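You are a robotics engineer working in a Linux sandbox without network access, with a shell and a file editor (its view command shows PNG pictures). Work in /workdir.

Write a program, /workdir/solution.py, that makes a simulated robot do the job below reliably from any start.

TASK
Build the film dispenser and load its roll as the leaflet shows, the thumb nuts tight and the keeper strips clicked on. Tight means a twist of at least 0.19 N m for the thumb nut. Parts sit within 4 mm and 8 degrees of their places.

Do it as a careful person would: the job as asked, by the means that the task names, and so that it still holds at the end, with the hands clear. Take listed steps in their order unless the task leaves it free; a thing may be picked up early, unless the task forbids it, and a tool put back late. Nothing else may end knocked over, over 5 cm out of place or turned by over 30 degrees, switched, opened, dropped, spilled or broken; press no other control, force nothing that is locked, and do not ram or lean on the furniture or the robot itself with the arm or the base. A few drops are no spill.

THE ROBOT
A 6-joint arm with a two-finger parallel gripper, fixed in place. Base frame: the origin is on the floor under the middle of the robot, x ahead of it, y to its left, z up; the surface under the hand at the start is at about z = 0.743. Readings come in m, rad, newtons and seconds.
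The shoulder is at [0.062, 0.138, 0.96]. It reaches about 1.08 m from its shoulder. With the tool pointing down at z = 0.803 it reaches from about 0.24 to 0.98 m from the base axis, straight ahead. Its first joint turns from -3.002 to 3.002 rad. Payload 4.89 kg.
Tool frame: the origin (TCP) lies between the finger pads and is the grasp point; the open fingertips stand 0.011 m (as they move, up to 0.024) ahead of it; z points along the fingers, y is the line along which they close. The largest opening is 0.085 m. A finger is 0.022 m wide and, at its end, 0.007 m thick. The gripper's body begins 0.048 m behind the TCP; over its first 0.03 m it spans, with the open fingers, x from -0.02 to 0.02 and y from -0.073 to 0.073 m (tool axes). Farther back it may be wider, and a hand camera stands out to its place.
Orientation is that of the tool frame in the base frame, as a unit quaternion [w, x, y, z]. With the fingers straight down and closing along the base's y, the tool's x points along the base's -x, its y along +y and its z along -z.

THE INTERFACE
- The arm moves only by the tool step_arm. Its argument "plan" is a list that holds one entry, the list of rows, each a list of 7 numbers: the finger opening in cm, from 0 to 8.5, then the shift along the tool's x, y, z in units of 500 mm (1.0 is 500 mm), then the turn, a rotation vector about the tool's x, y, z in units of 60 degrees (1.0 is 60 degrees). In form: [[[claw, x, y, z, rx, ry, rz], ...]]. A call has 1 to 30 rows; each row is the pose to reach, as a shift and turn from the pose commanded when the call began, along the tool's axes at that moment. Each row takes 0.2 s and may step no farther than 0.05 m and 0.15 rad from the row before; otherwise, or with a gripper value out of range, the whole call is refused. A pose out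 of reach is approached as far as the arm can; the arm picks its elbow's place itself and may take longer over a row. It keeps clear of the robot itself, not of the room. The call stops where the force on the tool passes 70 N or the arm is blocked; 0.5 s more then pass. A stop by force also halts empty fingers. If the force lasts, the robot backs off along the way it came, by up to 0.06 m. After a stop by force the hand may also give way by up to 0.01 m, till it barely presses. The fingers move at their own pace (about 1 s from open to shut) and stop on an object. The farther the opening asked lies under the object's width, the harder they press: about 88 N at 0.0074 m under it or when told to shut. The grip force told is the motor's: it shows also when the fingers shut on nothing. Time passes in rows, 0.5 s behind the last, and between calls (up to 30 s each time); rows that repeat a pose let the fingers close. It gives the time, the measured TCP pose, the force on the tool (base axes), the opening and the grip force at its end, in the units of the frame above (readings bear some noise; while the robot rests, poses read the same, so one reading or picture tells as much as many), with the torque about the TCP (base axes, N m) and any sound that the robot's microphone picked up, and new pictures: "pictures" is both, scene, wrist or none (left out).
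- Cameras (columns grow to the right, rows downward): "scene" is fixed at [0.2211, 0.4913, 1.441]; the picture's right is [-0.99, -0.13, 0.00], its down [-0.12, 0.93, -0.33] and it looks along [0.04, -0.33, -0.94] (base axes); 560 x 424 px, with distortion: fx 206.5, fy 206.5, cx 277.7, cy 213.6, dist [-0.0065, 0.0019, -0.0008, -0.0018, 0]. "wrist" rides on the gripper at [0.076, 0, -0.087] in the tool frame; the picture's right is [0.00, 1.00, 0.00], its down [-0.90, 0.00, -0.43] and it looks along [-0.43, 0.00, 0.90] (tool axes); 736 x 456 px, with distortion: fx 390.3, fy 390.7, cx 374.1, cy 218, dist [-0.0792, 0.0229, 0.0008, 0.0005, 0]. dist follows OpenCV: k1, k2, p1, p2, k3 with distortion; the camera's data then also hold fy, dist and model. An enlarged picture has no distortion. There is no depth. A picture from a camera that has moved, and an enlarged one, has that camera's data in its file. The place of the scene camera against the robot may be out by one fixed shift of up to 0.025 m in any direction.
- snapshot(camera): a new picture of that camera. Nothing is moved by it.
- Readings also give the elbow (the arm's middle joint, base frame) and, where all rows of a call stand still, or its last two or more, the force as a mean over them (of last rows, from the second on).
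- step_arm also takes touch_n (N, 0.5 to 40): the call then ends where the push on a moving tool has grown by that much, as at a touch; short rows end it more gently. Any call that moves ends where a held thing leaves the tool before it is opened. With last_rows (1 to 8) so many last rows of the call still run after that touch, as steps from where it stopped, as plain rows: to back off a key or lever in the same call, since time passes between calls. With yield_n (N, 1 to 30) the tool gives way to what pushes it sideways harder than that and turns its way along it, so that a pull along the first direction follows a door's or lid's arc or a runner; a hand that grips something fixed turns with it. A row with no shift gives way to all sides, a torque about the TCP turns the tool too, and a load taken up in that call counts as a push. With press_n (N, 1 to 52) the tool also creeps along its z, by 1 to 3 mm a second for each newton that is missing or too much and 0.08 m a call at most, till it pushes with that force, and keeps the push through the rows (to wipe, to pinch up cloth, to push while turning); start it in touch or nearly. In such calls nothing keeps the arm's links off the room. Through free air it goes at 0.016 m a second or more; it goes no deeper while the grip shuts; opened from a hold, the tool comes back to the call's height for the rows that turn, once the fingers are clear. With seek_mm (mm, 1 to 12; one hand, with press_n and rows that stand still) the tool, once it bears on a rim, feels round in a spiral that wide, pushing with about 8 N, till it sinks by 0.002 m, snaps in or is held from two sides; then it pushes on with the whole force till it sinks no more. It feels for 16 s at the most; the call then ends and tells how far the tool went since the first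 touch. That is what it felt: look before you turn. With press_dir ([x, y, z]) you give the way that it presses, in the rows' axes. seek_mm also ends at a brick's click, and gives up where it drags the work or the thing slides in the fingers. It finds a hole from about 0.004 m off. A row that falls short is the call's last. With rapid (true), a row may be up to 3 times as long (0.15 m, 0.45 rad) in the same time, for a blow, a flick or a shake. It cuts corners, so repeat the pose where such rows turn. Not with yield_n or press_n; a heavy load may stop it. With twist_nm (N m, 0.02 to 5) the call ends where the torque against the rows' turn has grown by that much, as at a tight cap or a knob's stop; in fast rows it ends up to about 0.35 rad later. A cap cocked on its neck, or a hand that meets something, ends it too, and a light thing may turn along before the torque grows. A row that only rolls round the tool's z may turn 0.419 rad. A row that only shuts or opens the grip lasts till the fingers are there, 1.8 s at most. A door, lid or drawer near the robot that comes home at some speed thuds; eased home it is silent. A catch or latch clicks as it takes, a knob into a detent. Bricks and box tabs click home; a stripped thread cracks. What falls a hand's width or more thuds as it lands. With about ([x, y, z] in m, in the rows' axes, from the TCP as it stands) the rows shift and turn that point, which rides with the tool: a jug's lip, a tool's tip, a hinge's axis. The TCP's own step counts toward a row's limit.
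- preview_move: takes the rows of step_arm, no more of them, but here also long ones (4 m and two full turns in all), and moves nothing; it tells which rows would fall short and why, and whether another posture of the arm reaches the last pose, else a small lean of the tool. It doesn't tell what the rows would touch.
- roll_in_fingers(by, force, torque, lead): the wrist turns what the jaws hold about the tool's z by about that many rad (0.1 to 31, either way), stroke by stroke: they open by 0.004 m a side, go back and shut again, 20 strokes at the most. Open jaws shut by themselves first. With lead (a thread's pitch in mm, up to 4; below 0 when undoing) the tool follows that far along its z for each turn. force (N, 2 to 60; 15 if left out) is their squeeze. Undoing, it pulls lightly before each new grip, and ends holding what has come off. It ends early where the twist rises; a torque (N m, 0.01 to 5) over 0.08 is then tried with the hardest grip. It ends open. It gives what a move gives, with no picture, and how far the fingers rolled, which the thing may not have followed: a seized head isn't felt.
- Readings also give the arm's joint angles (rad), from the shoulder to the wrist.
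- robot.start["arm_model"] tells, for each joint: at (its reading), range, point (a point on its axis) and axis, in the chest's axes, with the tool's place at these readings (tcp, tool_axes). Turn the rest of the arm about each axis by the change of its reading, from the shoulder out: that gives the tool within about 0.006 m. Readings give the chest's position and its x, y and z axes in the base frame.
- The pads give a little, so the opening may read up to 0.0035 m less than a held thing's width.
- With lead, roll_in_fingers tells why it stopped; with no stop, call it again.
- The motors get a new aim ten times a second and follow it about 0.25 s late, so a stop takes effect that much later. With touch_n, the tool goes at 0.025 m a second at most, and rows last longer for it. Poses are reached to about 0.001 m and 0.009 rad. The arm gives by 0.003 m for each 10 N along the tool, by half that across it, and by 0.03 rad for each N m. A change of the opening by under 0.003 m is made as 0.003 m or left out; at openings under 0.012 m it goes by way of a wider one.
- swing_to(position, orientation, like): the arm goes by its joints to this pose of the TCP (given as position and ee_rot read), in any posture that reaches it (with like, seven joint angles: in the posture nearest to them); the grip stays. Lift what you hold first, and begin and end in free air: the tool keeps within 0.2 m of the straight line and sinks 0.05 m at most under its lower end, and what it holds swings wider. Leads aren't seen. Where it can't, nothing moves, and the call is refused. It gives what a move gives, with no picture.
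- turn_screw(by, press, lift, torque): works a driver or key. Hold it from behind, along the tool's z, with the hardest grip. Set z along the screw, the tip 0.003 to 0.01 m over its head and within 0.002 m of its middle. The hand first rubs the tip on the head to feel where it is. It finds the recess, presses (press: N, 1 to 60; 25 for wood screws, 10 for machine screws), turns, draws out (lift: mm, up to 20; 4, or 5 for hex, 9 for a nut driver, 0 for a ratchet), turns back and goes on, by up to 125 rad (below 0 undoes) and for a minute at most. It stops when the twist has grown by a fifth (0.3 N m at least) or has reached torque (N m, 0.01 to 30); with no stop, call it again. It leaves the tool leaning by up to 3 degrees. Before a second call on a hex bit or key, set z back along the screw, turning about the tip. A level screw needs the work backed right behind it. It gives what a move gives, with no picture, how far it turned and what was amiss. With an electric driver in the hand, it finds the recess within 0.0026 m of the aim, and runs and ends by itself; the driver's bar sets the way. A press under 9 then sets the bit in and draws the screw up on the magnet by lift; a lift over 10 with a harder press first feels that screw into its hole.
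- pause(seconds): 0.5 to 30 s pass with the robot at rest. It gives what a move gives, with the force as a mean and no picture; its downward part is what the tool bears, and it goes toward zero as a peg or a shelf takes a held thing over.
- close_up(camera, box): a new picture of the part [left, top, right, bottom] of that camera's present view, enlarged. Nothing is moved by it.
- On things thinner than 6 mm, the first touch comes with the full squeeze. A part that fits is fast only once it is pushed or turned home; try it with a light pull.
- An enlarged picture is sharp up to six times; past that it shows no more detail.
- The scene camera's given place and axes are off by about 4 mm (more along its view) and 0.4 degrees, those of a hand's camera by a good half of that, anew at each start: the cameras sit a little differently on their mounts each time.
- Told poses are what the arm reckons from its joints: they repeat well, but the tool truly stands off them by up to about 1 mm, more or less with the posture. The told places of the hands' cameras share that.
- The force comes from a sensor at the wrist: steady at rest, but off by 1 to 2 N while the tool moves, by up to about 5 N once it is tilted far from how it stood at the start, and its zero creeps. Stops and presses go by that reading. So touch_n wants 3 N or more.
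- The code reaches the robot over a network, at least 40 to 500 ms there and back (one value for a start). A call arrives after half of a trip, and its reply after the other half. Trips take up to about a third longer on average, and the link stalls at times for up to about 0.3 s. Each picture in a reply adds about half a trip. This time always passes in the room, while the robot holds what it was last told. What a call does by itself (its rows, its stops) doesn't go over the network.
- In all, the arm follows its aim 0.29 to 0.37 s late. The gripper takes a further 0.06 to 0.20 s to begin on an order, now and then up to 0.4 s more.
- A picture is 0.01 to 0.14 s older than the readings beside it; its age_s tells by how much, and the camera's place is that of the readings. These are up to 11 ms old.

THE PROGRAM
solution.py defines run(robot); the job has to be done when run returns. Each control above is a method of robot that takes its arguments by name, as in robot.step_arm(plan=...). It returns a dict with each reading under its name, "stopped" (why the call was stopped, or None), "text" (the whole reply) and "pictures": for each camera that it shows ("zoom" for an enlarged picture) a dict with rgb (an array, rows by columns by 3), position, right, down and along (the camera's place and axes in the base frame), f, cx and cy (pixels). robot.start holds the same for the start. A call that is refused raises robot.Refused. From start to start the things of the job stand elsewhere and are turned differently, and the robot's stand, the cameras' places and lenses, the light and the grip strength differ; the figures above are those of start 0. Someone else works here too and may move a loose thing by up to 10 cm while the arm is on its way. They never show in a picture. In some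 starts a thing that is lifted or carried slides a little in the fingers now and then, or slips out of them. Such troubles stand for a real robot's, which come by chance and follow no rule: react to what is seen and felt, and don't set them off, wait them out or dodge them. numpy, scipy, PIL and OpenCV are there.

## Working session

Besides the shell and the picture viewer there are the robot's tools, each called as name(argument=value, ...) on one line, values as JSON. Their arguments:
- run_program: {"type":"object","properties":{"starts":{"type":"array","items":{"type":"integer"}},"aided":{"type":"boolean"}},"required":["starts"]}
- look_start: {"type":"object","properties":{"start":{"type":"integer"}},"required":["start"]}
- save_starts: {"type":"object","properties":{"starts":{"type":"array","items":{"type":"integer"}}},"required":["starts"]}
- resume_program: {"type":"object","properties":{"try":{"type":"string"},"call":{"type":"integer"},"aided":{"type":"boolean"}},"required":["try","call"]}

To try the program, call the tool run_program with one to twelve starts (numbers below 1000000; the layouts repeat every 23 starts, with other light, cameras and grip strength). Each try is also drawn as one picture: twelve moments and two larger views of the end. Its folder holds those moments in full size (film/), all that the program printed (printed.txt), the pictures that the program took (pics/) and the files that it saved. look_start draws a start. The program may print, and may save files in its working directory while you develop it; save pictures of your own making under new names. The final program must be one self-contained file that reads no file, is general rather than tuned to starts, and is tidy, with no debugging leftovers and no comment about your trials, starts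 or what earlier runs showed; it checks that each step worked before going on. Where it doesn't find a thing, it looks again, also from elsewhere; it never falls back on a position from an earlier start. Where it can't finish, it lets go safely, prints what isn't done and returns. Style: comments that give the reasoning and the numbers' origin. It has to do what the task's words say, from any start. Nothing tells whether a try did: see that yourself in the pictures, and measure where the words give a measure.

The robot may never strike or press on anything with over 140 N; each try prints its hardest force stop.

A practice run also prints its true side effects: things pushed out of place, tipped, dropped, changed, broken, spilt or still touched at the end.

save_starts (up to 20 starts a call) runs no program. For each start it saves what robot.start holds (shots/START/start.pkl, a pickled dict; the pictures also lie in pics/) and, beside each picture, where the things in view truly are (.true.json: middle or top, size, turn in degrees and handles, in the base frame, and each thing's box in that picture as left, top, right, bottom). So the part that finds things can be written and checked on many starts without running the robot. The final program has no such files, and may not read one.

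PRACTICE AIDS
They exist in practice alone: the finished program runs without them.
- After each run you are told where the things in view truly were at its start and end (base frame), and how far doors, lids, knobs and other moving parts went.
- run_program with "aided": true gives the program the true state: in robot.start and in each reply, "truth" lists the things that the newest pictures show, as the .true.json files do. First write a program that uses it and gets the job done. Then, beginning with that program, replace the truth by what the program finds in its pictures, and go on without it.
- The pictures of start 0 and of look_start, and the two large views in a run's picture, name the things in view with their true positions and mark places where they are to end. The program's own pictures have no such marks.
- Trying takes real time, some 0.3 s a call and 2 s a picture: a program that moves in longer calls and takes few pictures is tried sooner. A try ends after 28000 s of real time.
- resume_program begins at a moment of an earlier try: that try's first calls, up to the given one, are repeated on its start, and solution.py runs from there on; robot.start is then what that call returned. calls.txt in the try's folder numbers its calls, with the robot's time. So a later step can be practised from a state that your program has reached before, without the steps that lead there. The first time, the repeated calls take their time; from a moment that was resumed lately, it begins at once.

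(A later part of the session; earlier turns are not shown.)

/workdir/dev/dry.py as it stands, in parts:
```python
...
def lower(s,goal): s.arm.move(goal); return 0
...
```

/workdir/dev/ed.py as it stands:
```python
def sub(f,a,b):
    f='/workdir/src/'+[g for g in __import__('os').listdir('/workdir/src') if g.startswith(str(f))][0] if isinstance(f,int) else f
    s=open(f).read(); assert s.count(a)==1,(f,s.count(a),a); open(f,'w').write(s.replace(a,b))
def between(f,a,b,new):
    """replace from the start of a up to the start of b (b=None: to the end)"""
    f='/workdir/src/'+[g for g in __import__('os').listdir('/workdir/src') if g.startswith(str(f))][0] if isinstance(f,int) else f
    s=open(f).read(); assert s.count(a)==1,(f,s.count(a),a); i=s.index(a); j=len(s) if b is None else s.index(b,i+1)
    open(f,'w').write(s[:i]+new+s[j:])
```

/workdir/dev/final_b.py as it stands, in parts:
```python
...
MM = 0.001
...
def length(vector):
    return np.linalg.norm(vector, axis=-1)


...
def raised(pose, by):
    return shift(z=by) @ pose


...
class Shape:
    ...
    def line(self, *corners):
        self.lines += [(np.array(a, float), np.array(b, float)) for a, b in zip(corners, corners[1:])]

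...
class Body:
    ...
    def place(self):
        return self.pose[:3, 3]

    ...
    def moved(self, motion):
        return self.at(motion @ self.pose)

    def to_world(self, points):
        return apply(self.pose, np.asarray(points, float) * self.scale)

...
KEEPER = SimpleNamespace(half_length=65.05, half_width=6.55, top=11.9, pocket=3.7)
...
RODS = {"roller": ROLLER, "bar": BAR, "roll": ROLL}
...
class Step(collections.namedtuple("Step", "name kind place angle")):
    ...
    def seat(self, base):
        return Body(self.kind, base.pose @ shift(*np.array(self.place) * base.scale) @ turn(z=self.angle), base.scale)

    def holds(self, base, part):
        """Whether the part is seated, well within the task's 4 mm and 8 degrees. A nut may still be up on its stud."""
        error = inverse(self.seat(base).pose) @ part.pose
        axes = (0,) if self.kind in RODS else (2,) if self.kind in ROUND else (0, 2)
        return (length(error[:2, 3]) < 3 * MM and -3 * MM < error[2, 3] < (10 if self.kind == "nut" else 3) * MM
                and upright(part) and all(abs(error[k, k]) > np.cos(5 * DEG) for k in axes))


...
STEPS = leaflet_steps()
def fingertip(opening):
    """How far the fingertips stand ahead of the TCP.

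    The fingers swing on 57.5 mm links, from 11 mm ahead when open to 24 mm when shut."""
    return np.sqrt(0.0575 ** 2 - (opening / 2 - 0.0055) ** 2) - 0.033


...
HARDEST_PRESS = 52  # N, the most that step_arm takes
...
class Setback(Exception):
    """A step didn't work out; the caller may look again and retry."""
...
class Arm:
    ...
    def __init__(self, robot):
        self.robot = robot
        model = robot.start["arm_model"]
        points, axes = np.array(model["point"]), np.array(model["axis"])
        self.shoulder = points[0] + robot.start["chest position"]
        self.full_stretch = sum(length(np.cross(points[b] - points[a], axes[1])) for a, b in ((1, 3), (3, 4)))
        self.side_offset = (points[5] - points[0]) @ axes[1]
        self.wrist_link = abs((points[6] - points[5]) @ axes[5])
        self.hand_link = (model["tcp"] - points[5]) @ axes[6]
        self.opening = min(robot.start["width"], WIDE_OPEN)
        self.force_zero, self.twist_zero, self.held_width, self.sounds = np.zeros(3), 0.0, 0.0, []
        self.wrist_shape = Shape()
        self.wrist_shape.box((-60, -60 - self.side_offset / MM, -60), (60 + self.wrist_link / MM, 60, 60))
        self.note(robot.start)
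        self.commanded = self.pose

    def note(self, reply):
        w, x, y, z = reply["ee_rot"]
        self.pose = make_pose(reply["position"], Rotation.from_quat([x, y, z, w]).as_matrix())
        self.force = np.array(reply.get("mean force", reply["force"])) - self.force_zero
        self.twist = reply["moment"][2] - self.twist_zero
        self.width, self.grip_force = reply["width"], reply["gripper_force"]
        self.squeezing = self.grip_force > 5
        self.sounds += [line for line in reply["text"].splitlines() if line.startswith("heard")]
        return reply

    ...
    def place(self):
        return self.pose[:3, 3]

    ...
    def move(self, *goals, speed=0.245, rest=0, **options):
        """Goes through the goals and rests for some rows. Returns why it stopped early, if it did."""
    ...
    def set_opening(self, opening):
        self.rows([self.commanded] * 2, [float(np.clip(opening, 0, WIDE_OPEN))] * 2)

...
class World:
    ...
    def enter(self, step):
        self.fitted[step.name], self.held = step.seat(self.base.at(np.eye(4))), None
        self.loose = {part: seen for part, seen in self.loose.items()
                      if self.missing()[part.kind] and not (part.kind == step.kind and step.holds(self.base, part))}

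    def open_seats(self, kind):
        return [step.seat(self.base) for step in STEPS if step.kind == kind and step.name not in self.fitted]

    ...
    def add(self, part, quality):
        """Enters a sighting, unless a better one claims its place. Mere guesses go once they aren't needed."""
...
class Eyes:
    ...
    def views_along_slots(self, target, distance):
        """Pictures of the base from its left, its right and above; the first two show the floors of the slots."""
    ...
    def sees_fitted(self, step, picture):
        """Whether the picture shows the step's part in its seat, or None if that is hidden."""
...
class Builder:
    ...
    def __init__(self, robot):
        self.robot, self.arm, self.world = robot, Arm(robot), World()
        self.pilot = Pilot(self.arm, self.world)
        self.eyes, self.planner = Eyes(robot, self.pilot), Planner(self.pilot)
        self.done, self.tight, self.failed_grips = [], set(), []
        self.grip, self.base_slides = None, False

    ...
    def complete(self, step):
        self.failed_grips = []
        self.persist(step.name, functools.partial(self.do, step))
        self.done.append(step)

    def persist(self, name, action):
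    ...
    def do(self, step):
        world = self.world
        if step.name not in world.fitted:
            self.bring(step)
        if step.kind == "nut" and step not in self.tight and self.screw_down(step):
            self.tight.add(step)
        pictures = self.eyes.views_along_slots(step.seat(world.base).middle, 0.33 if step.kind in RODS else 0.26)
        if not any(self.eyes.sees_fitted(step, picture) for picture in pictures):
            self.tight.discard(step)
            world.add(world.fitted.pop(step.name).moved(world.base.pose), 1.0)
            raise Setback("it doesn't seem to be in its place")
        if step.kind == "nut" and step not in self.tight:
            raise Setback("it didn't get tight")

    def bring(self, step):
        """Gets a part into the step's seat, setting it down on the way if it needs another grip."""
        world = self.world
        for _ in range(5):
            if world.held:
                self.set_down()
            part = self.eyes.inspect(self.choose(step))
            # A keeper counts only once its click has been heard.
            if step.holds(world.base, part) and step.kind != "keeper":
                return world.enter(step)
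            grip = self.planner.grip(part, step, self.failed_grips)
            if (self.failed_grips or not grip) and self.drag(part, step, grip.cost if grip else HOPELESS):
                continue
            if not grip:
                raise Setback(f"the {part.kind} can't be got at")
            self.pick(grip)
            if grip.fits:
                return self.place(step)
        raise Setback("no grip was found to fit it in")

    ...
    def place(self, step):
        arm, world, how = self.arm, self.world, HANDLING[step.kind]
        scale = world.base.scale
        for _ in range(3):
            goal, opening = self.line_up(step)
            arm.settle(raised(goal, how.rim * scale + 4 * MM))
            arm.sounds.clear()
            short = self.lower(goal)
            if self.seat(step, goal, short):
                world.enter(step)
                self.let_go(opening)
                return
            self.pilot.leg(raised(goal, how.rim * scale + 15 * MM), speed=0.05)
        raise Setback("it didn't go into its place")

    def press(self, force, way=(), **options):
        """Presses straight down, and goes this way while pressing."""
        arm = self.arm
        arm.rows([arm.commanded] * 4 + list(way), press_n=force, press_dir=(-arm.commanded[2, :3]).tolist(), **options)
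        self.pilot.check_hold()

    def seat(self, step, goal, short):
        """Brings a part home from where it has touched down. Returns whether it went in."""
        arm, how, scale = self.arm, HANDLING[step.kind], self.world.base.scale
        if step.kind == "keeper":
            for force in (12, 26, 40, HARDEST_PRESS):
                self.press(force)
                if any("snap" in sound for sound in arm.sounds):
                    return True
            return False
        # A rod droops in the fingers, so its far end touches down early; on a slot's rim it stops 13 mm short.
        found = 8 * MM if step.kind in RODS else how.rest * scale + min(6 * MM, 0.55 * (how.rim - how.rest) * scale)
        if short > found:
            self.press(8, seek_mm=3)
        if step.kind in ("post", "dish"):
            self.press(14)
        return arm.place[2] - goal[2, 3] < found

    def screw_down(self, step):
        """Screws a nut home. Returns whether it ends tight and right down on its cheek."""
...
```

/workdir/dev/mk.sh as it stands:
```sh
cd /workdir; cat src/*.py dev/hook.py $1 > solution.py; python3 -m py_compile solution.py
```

```bash
cd /workdir; cp -r src dev/src_c; python3 - <<'E'
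exec(open('dev/ed.py').read())
sub(80,'''        self.done, self.tight, self.failed_grips = [], set(), []
''','''        self.done, self.failed_grips = [], []
        self.fast = set()  # the steps whose nut has got tight or whose keeper has clicked
''')
sub(80,'''        if step.kind == "nut" and step not in self.tight and self.screw_down(step):
            self.tight.add(step)
        pictures = self.eyes.views_along_slots(step.seat(world.base).middle, 0.33 if step.kind in RODS else 0.26)
        if not any(self.eyes.sees_fitted(step, picture) for picture in pictures):
            self.tight.discard(step)
            world.add(world.fitted.pop(step.name).moved(world.base.pose), 1.0)
            raise Setback("it doesn't seem to be in its place")
        if step.kind == "nut" and step not in self.tight:
            raise Setback("it didn't get tight")
''','''        fasten = {"nut": self.screw_down, "keeper": self.click_on}.get(step.kind)
        if fasten and step not in self.fast and fasten(step):
            self.fast.add(step)
        if step.kind == "keeper" and step not in self.fast:
            world.strike_out(step)
            raise Setback("it didn't click")
        pictures = self.eyes.views_along_slots(step.seat(world.base).middle, 0.33 if step.kind in RODS else 0.26)
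        if not any(self.eyes.sees_fitted(step, picture) for picture in pictures):
            world.strike_out(step)
            raise Setback("it doesn't seem to be in its place")
        if step.kind == "nut" and step not in self.fast:
            raise Setback("it didn't get tight")
''')
sub(80,'''            # A keeper counts only once its click has been heard.
            if step.holds(world.base, part) and step.kind != "keeper":
                return world.enter(step)
''','''            # A keeper that wouldn't click may sit on its pocket's rim, so it is put on anew.
            if step.holds(world.base, part) and (step.kind != "keeper" or step in self.fast):
                return world.enter(step)
            self.fast.discard(step)
''')
sub(80,'''        if step.kind == "keeper":
            for force in (12, 26, 40, HARDEST_PRESS):
                self.press(force)
                if any("snap" in sound for sound in arm.sounds):
                    return True
            return False
''','')
sub(80,'''        if step.kind in ("post", "dish"):
            self.press(14)
        return arm.place[2] - goal[2, 3] < found
''','''        if step.kind in ("keeper", "post", "dish"):
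            self.press(14)
        return arm.clicked or arm.place[2] - goal[2, 3] < found

    def click_on(self, step):
        """Presses the keeper under the hand home, unless it has clicked already. Returns whether it has clicked.

        The shut fingertips press on its top, since a weak grip on its flanks would slip before the click."""
        arm = self.arm
        top = step.seat(self.world.base).to_world((0, 0, KEEPER.top))
        if not arm.clicked and length((arm.place - top)[:2]) < 10 * MM:
            pose = raised(arm.commanded, top[2] + fingertip(0) - arm.commanded[2, 3])
            arm.set_opening(0.0)
            arm.move(raised(pose, 6 * MM), speed=0.05, rest=1)
            self.lower(pose)
            for force in (26, 40, HARDEST_PRESS):
                if not arm.clicked:
                    self.press(force)
            arm.move(raised(pose, 30 * MM), speed=0.05)
        return arm.clicked
''')
sub(80,'''            arm.sounds.clear()
''','''            arm.clicked = False
''')
sub(50,'''self.held_width, self.sounds = np.zeros(3), 0.0, 0.0, []''','''self.held_width, self.clicked = np.zeros(3), 0.0, 0.0, False''')
sub(50,'''        self.sounds += [line for line in reply["text"].splitlines() if line.startswith("heard")]
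''','''        self.clicked |= any(line.startswith("heard") and "snap" in line for line in reply["text"].splitlines())
''')
sub(55,'''    def open_seats(self, kind):''','''    def strike_out(self, step):
        """Counts the step's part as loose again."""
        self.add(self.fitted.pop(step.name).moved(self.base.pose), 1.0)

    def open_seats(self, kind):''')
E
grep -n "sounds\|\.tight\b" src/*.py; grep -oh "heard: [a-z, ]*" runs/0[4-6]*/log.txt | sort | uniq -c; grep -h "heard: snap" runs/0[4-6]*/log.txt | grep -v "w 0.01[2-5]" | cut -c1-200 | head
```

```text
    117 heard: snap
      2 heard: thud
```

```bash
cd /workdir; python3 - <<'E'
exec(open('dev/ed.py').read())
sub(80,'''        arm = self.arm
        top = step.seat(self.world.base).to_world((0, 0, KEEPER.top))
        if not arm.clicked and length((arm.place - top)[:2]) < 10 * MM:
''','''        arm, top = self.arm, step.seat(self.world.base).to_world((0, 0, KEEPER.top))
        if not arm.clicked:
''')
E
cat > dev/keeponly.py <<'E'
def _b(s):
    s.persist('looking round',s.eyes.set_up)
    for step in STEPS:
        if step.kind in ('cheek','keeper'): s.complete(step)
Builder.build=_b
E
sh dev/mk.sh dev/keeponly.py
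```

```text
(no output)
```

run_program(starts=[434,404,400,366], aided=true)

```text
start 434: the program ran to its end; ended at 359 s after 204 calls; force stops 0; side effects: none; picture: runs/068_start434/film.png
truly, at the start (base frame, m): dispenser base middle [0.65, 0.324, 0.763], turned -53.0 degrees; side cheek middle [0.541, 0.517, 0.77], turned 129.0 degrees; side cheek middle [0.423, 0.575, 0.77], turned 140.0 degrees; cradle roller middle [0.847, 0.116, 0.769], turned -56.0 degrees; guide bar middle [0.768, 0.064, 0.764], turned -56.0 degrees; cradle roller middle [0.892, 0.146, 0.769], turned -56.0 degrees; guide bar middle [0.758, -0.049, 0.754], turned -59.0 degrees; narrow film roll middle [1.057, 0.195, 0.769], turned 93.0 degrees; dish post middle [0.654, 0.65, 0.766], turned 36.0 degrees; cup dish middle [0.37, 0.343, 0.759], turned 11.0 degrees; thumb nut middle [0.326, 0.438, 0.757], turned 17.0 degrees; thumb nut middle [0.409, 0.463, 0.757], turned 121.0 degrees; thumb nut middle [0.553, 0.626, 0.757], turned 130.0 degrees; thumb nut middle [0.334, 0.504, 0.757], turned 96.0 degrees; keeper strip middle [0.502, 0.229, 0.754], turned 56.0 degrees; keeper strip middle [0.646, 0.102, 0.754], turned 44.0 degrees
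truly, at the end (base frame, m): dispenser base middle [0.65, 0.324, 0.763], turned -53.0 degrees; side cheek middle [0.61, 0.439, 0.781], turned 127.0 degrees; side cheek middle [0.75, 0.256, 0.781], turned -53.0 degrees; cradle roller middle [0.847, 0.116, 0.769], turned -56.0 degrees; guide bar middle [0.768, 0.064, 0.764], turned -56.0 degrees; cradle roller middle [0.892, 0.146, 0.769], turned -56.0 degrees; guide bar middle [0.758, -0.049, 0.754], turned -59.0 degrees; narrow film roll middle [1.057, 0.195, 0.769], turned 93.0 degrees; dish post middle [0.654, 0.65, 0.766], turned 36.0 degrees; cup dish middle [0.37, 0.343, 0.759], turned 11.0 degrees; thumb nut middle [0.326, 0.438, 0.757], turned 17.0 degrees; thumb nut middle [0.409, 0.463, 0.757], turned 121.0 degrees; thumb nut middle [0.553, 0.626, 0.757], turned 130.0 degrees; thumb nut middle [0.334, 0.504, 0.757], turned 96.0 degrees; keeper strip middle [0.734, 0.277, 0.804], turned 127.0 degrees; keeper strip middle [0.626, 0.417, 0.804], turned 127.0 degrees
right keeper: the keeper has been moved
Not done: rear left nut, front left nut, rear right nut, front right nut, rear roller, front roller, rear bar, front bar, film roll, post, dish
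calls 204 clock 359.0 wall 322 cpu 45

start 404: the program ran to its end; ended at 345 s after 203 calls; force stops 0; side effects: none; picture: runs/068_start404/film.png
truly, at the start (base frame, m): dispenser base middle [0.61, -0.298, 0.761], turned -128.0 degrees; side cheek middle [0.786, -0.145, 0.768], turned -129.0 degrees; side cheek middle [0.96, -0.101, 0.768], turned 156.0 degrees; cradle roller middle [0.543, -0.74, 0.762], turned 129.0 degrees; guide bar middle [0.384, -0.501, 0.763], turned -139.0 degrees; cradle roller middle [0.282, -0.41, 0.757], turned -120.0 degrees; guide bar middle [0.416, -0.538, 0.763], turned -139.0 degrees; narrow film roll middle [0.657, -0.492, 0.767], turned -123.0 degrees; dish post middle [0.89, 0.021, 0.764], turned 67.0 degrees; cup dish middle [0.7, -0.035, 0.757], turned 5.0 degrees; thumb nut middle [0.765, 0.058, 0.755], turned 52.0 degrees; thumb nut middle [0.961, 0.047, 0.755], turned -33.0 degrees; thumb nut middle [0.885, -0.035, 0.755], turned -89.0 degrees; thumb nut middle [0.832, 0.08, 0.755], turned -173.0 degrees; keeper strip middle [0.566, -0.096, 0.752], turned -43.0 degrees; keeper strip middle [0.456, -0.248, 0.752], turned -39.0 degrees
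truly, at the end (base frame, m): dispenser base middle [0.61, -0.298, 0.761], turned -128.0 degrees; side cheek middle [0.707, -0.232, 0.778], turned 52.0 degrees; side cheek middle [0.57, -0.409, 0.778], turned -128.0 degrees; cradle roller middle [0.543, -0.74, 0.762], turned 129.0 degrees; guide bar middle [0.384, -0.501, 0.763], turned -139.0 degrees; cradle roller middle [0.282, -0.41, 0.757], turned -120.0 degrees; guide bar middle [0.416, -0.538, 0.763], turned -139.0 degrees; narrow film roll middle [0.657, -0.492, 0.767], turned -123.0 degrees; dish post middle [0.89, 0.021, 0.764], turned 67.0 degrees; cup dish middle [0.7, -0.035, 0.757], turned 5.0 degrees; thumb nut middle [0.765, 0.058, 0.755], turned 52.0 degrees; thumb nut middle [0.961, 0.047, 0.755], turned -33.0 degrees; thumb nut middle [0.885, -0.035, 0.755], turned -89.0 degrees; thumb nut middle [0.832, 0.08, 0.755], turned -173.0 degrees; keeper strip middle [0.691, -0.252, 0.801], turned -128.0 degrees; keeper strip middle [0.586, -0.389, 0.801], turned 52.0 degrees
Not done: rear left nut, front left nut, rear right nut, front right nut, rear roller, front roller, rear bar, front bar, film roll, post, dish
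calls 203 clock 345.4 wall 322 cpu 57

start 400: the program ran to its end; ended at 414 s after 220 calls; force stops 0; side effects: none; picture: runs/068_start400/film.png
truly, at the start (base frame, m): dispenser base middle [0.666, 0.344, 0.753], turned 123.0 degrees; side cheek middle [0.552, 0.547, 0.76], turned 141.0 degrees; side cheek middle [0.396, 0.687, 0.76], turned -47.0 degrees; cradle roller middle [0.807, 0.105, 0.759], turned -50.0 degrees; guide bar middle [0.612, 0.125, 0.744], turned -54.0 degrees; cradle roller middle [0.852, 0.143, 0.759], turned -50.0 degrees; guide bar middle [0.798, -0.067, 0.744], turned -155.0 degrees; narrow film roll middle [1.006, 0.307, 0.759], turned -174.0 degrees; dish post middle [0.302, 0.509, 0.756], turned 38.0 degrees; cup dish middle [0.345, 0.444, 0.749], turned 162.0 degrees; thumb nut middle [0.264, 0.677, 0.747], turned -25.0 degrees; thumb nut middle [0.436, 0.484, 0.747], turned -89.0 degrees; thumb nut middle [0.296, 0.572, 0.747], turned -66.0 degrees; keeper strip middle [0.483, 0.313, 0.744], turned 38.0 degrees; keeper strip middle [0.615, 0.152, 0.744], turned 35.0 degrees; roller rest middle [0.823, 0.119, 0.745], turned -50.0 degrees
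truly, at the end (base frame, m): dispenser base middle [0.666, 0.344, 0.753], turned 123.0 degrees; side cheek middle [0.572, 0.42, 0.77], turned 123.0 degrees; side cheek middle [0.697, 0.227, 0.77], turned -57.0 degrees; cradle roller middle [0.807, 0.105, 0.759], turned -50.0 degrees; guide bar middle [0.562, 0.135, 0.744], turned -41.0 degrees; cradle roller middle [0.852, 0.143, 0.759], turned -50.0 degrees; guide bar middle [0.798, -0.067, 0.744], turned -155.0 degrees; narrow film roll middle [1.006, 0.307, 0.759], turned -174.0 degrees; dish post middle [0.302, 0.509, 0.756], turned 38.0 degrees; cup dish middle [0.345, 0.444, 0.749], turned 162.0 degrees; thumb nut middle [0.264, 0.677, 0.747], turned -25.0 degrees; thumb nut middle [0.436, 0.484, 0.747], turned -89.0 degrees; thumb nut middle [0.296, 0.572, 0.747], turned -66.0 degrees; keeper strip middle [0.682, 0.249, 0.794], turned 123.0 degrees; keeper strip middle [0.587, 0.398, 0.794], turned -57.0 degrees; leaflet middle [0.833, 0.585, 0.881], turned -55.0 degrees
right keeper: the fingers met something
Not done: rear left nut, front left nut, rear right nut, front right nut, rear roller, front roller, rear bar, front bar, film roll, post, dish
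calls 220 clock 414.1 wall 361 cpu 64

start 366: the program ran to its end; ended at 326 s after 181 calls; force stops 0; side effects: none; picture: runs/068_start366/film.png
truly, at the start (base frame, m): dispenser base middle [0.668, 0.4, 0.751], turned -42.0 degrees; side cheek middle [0.573, 0.654, 0.758], turned -35.0 degrees; side cheek middle [0.469, 0.779, 0.758], turned 121.0 degrees; cradle roller middle [0.865, 0.209, 0.757], turned -38.0 degrees; guide bar middle [0.798, 0.124, 0.752], turned -38.0 degrees; cradle roller middle [0.903, 0.257, 0.757], turned -38.0 degrees; guide bar middle [0.788, 0.099, 0.749], turned 148.0 degrees; narrow film roll middle [1.083, 0.302, 0.757], turned -107.0 degrees; dish post middle [0.403, 0.69, 0.754], turned 94.0 degrees; cup dish middle [0.33, 0.46, 0.748], turned -74.0 degrees; thumb nut middle [0.314, 0.682, 0.745], turned 100.0 degrees; thumb nut middle [0.508, 0.562, 0.745], turned -88.0 degrees; thumb nut middle [0.347, 0.62, 0.745], turned 74.0 degrees; thumb nut middle [0.243, 0.675, 0.745], turned -159.0 degrees; keeper strip middle [0.446, 0.383, 0.742], turned -114.0 degrees; keeper strip middle [0.636, 0.194, 0.742], turned 49.0 degrees
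truly, at the end (base frame, m): dispenser base middle [0.668, 0.4, 0.751], turned -42.0 degrees; side cheek middle [0.607, 0.505, 0.769], turned 138.0 degrees; side cheek middle [0.778, 0.352, 0.769], turned -42.0 degrees; cradle roller middle [0.865, 0.209, 0.757], turned -38.0 degrees; guide bar middle [0.798, 0.124, 0.752], turned -38.0 degrees; cradle roller middle [0.903, 0.257, 0.757], turned -38.0 degrees; guide bar middle [0.788, 0.099, 0.749], turned 148.0 degrees; narrow film roll middle [1.083, 0.302, 0.757], turned -107.0 degrees; dish post middle [0.403, 0.69, 0.754], turned 94.0 degrees; cup dish middle [0.33, 0.46, 0.748], turned -74.0 degrees; thumb nut middle [0.314, 0.682, 0.745], turned 100.0 degrees; thumb nut middle [0.508, 0.562, 0.745], turned -88.0 degrees; thumb nut middle [0.347, 0.62, 0.745], turned 74.0 degrees; thumb nut middle [0.243, 0.675, 0.745], turned -159.0 degrees; keeper strip middle [0.758, 0.37, 0.792], turned -42.0 degrees; keeper strip middle [0.627, 0.487, 0.792], turned 138.0 degrees
Not done: rear left nut, front left nut, rear right nut, front right nut, rear roller, front roller, rear bar, front bar, film roll, post, dish
calls 181 clock 325.7 wall 299 cpu 41
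```

```bash
cd /workdir; for f in runs/068*/log.txt; do echo $f; sed -n '/grip keeper/,$p' $f | grep "press_n\|lower short\|sees\|PRINT" | cut -c1-170; done
```

```text
runs/068_start366/log.txt
[126 231s]  lower short 0.6
[127 233s]    step_arm {'press_n': 14} [627.5 487.3 814.5] F [-2.4 -1.4 12.3] Mz 0.02 w 0.0132 27.8 []
[132 241s]  lower short 0.9
[133 243s]    step_arm {'press_n': 26} [627.6 487.1 823.4] F [-4.7 -3.4 26.6] Mz 0.04 w 0.0 29.1 []
[134 244s]    step_arm {'press_n': 40} [627.9 487.1 823.2] F [-6.6 -4.  39.8] Mz 0.06 w 0.0 28.4 []
[135 246s]    step_arm {'press_n': 52} [627.8 486.8 822.1] F [-10.3  -6.4  50.7] Mz 0.09 w 0.0 28.3 ['heard: snap']
[139 253s]   fit sees_fitted keeper 0.96/0.96 n 134 [ 0.1  0.1 -0.   0.7 -0.5 -1.5] err [0.2 0.  0.4] tilt 0 pic [139]
[139 253s]  sees left keeper True
[167 303s]  lower short 1.7
[168 304s]    step_arm {'press_n': 14} [758.6 370.8 815.7] F [-2.1 -0.7 13.7] Mz -0.02 w 0.0132 29.3 []
[173 313s]  lower short 0.9
[174 314s]    step_arm {'press_n': 26} [758.3 370.7 823.4] F [-5.9 -2.  24.3] Mz 0.0 w 0.0 28.8 []
[175 316s]    step_arm {'press_n': 40} [758.4 370.8 823.2] F [-9.9 -3.7 39.7] Mz -0.01 w 0.0 28.8 []
[176 318s]    step_arm {'press_n': 52} [758.3 370.5 822.1] F [-12.5  -4.8  51.5] Mz -0.06 w 0.0 28.7 ['heard: snap']
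[180 324s]   fit sees_fitted keeper 0.94/0.94 n 134 [ 0.2  0.2  0.   0.7 -0.5 -0.6] err [-0.   0.4  0.5] tilt 0 pic [180]
[180 324s]  sees right keeper True
[180 324s] PRINT Not done: rear left nut, front left nut, rear right nut, front right nut, rear roller, front roller, rear bar, front bar, film roll, post, dish
runs/068_start400/log.txt
[129 233s]  lower short 1.1
[130 235s]    step_arm {'press_n': 14} [682.8 249.9 816.4] F [-1.7 -1.7 14.4] Mz 0.01 w 0.0132 56.9 []
[135 243s]  lower short 0.8
[136 245s]    step_arm {'press_n': 26} [683.1 249.7 824.8] F [-6.4 -2.5 25.8] Mz 0.01 w 0.0 73.2 []
[137 246s]    step_arm {'press_n': 40} [683.1 249.8 824.7] F [-8.4 -4.3 40.6] Mz 0.01 w 0.0 73.4 []
[138 248s]    step_arm {'press_n': 52} [682.6 249.4 823.5] F [-13.4  -2.6  52.2] Mz 0.01 w 0.0 73.6 ['heard: snap']
[142 254s]   fit sees_fitted keeper 0.91/0.96 n 137 [ 0.5  0.1 -0.  -0.1 -0.5  1.7] err [-0.1 -0.1 -0.1] tilt 0 pic [142]
[142 254s]  sees left keeper True
[159 292s] PRINT right keeper: the fingers met something
[173 330s]  lower short -0.7
[174 333s]    step_arm {'press_n': 8} [640.3 152.9 770.5] F [-0.4  0.   0.4] Mz 0.0 w 0.0 67.1 []
[206 391s]  lower short 1.5
[207 393s]    step_arm {'press_n': 14} [588.  398.5 816.8] F [-1.9 -0.5 13.1] Mz 0.01 w 0.0132 70.5 []
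[212 401s]  lower short 0.7
[213 403s]    step_arm {'press_n': 26} [587.7 398.2 824.7] F [-6.6 -4.1 26.1] Mz 0.01 w 0.0 73.9 []
[214 404s]    step_arm {'press_n': 40} [587.7 398.3 824.6] F [-8.7 -7.  40.9] Mz 0.01 w 0.0 73.7 []
[215 406s]    step_arm {'press_n': 52} [587.4 398.1 823.4] F [-13.5  -6.9  50.3] Mz 0.0 w 0.0 73.7 ['heard: snap']
[219 413s]   fit sees_fitted keeper 0.96/0.96 n 137 [ 0.1 -0.2 -0.2 -0.8 -1.2  4.6] err [-0.9 -0.1 -0.2] tilt 0 pic [219]
[219 413s]  sees right keeper True
[219 413s] PRINT Not done: rear left nut, front left nut, rear right nut, front right nut, rear roller, front roller, rear bar, front bar, film roll, post, dish
runs/068_start404/log.txt
[147 260s]  lower short 1.1
[148 262s]    step_arm {'press_n': 14} [ 691.9 -252.5  823.3] F [-2.8  0.8 13.3] Mz 0.0 w 0.0132 41.1 []
[153 269s]  lower short 1.0
[154 271s]    step_arm {'press_n': 26} [ 691.4 -252.3  831.3] F [-5.8  3.3 26. ] Mz 0.0 w 0.0 36.7 []
[155 272s]    step_arm {'press_n': 40} [ 691.6 -252.3  831.1] F [-8.1  3.6 40. ] Mz 0.01 w 0.0 36.6 []
[156 274s]    step_arm {'press_n': 52} [ 691.7 -252.1  830.3] F [-10.4   4.3  50.5] Mz 0.01 w 0.0 37.1 ['heard: snap']
[160 280s]   fit sees_fitted keeper 0.96/0.96 n 134 [-0.3  0.  -0.  -1.2  0.6 -2.5] err [ 0.3 -0.2 -0.7] tilt 0 pic [160]
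[160 280s]  sees left keeper True
[189 325s]  lower short 0.8
[190 326s]    step_arm {'press_n': 14} [ 586.6 -389.3  823.8] F [-1.2  1.6 13.9] Mz 0.02 w 0.0132 34.5 []
[195 334s]  lower short 1.0
[196 335s]    step_arm {'press_n': 26} [ 587.2 -389.7  831.5] F [-4.5  4.8 24.5] Mz 0.01 w 0.0 37.4 []
[197 337s]    step_arm {'press_n': 40} [ 587.2 -389.7  831.3] F [-6.   6.2 39.1] Mz 0.01 w 0.0 36.8 []
[198 338s]    step_arm {'press_n': 52} [ 586.8 -389.3  830.2] F [-8.7 10.5 50.8] Mz -0.02 w 0.0 36.7 ['heard: snap']
[202 344s]   fit sees_fitted keeper 0.94/0.94 n 134 [ 0.1  0.   0.1 -1.   0.8  3.8] err [-0.5  0.1 -0.2] tilt 0 pic [202]
[202 344s]  sees right keeper True
[202 344s] PRINT Not done: rear left nut, front left nut, rear right nut, front right nut, rear roller, front roller, rear bar, front bar, film roll, post, dish
runs/068_start434/log.txt
[130 232s]  lower short 1.2
[131 233s]    step_arm {'press_n': 14} [626.7 418.  826.6] F [-2.7 -1.2 12.8] Mz 0.02 w 0.0136 23.0 []
[136 242s]  lower short 1.0
[137 244s]    step_arm {'press_n': 26} [626.9 418.4 835.4] F [-5.3 -3.1 24.6] Mz 0.02 w 0.0 22.0 []
[138 245s]    step_arm {'press_n': 40} [626.5 418.  834.4] F [-9.7 -4.9 38.8] Mz 0.02 w 0.0 22.1 ['heard: snap']
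[142 252s]   fit sees_fitted keeper 0.92/0.92 n 134 [ 0.1  0.  -0.1  1.  -0.1  0.5] err [0.1 0.4 0.2] tilt 0 pic [142]
[142 252s]  sees left keeper True
[156 278s] PRINT right keeper: the keeper has been moved
[190 336s]  lower short 1.2
[191 337s]    step_arm {'press_n': 14} [735.  278.  826.9] F [-3.8 -1.  14.7] Mz 0.05 w 0.0136 26.5 []
[196 346s]  lower short 0.8
[197 348s]    step_arm {'press_n': 26} [734.5 277.7 835.4] F [-7.4 -1.7 26.5] Mz 0.03 w 0.0 21.5 []
[198 349s]    step_arm {'press_n': 40} [734.6 277.8 835.3] F [-10.8  -2.7  40.5] Mz 0.05 w 0.0 22.4 []
[199 351s]    step_arm {'press_n': 52} [733.7 277.6 834.3] F [-14.3  -3.4  52.6] Mz 0.04 w 0.0 21.7 ['heard: snap']
[203 358s]   fit sees_fitted keeper 0.93/0.93 n 134 [ 0.7  0.2  0.1  1.4 -1.1 -3.3] err [-0.   0.3  0.7] tilt 0 pic [203]
[203 358s]  sees right keeper True
[203 358s] PRINT Not done: rear left nut, front left nut, rear right nut, front right nut, rear roller, front roller, rear bar, front bar, film roll, post, dish
```

```bash
cd /workdir; python3 - <<'E'
exec(open('dev/ed.py').read())
sub(80,'''                    self.press(force)
            arm.move(raised(pose, 30 * MM), speed=0.05)
''','''                    self.press(force)
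            if not arm.clicked:
                # A clip may take 49 N and the sensor errs. The arm's give makes 8 N more of this, short of its stop.
                arm.move(raised(arm.commanded, -2.5 * MM), speed=0.005, rest=2)
            arm.move(raised(pose, 30 * MM), speed=0.05)
''')
E
sh dev/final.sh; sh dev/mk.sh
```

```text
unused run
undefined {'setback'}
2377 lines; []
```

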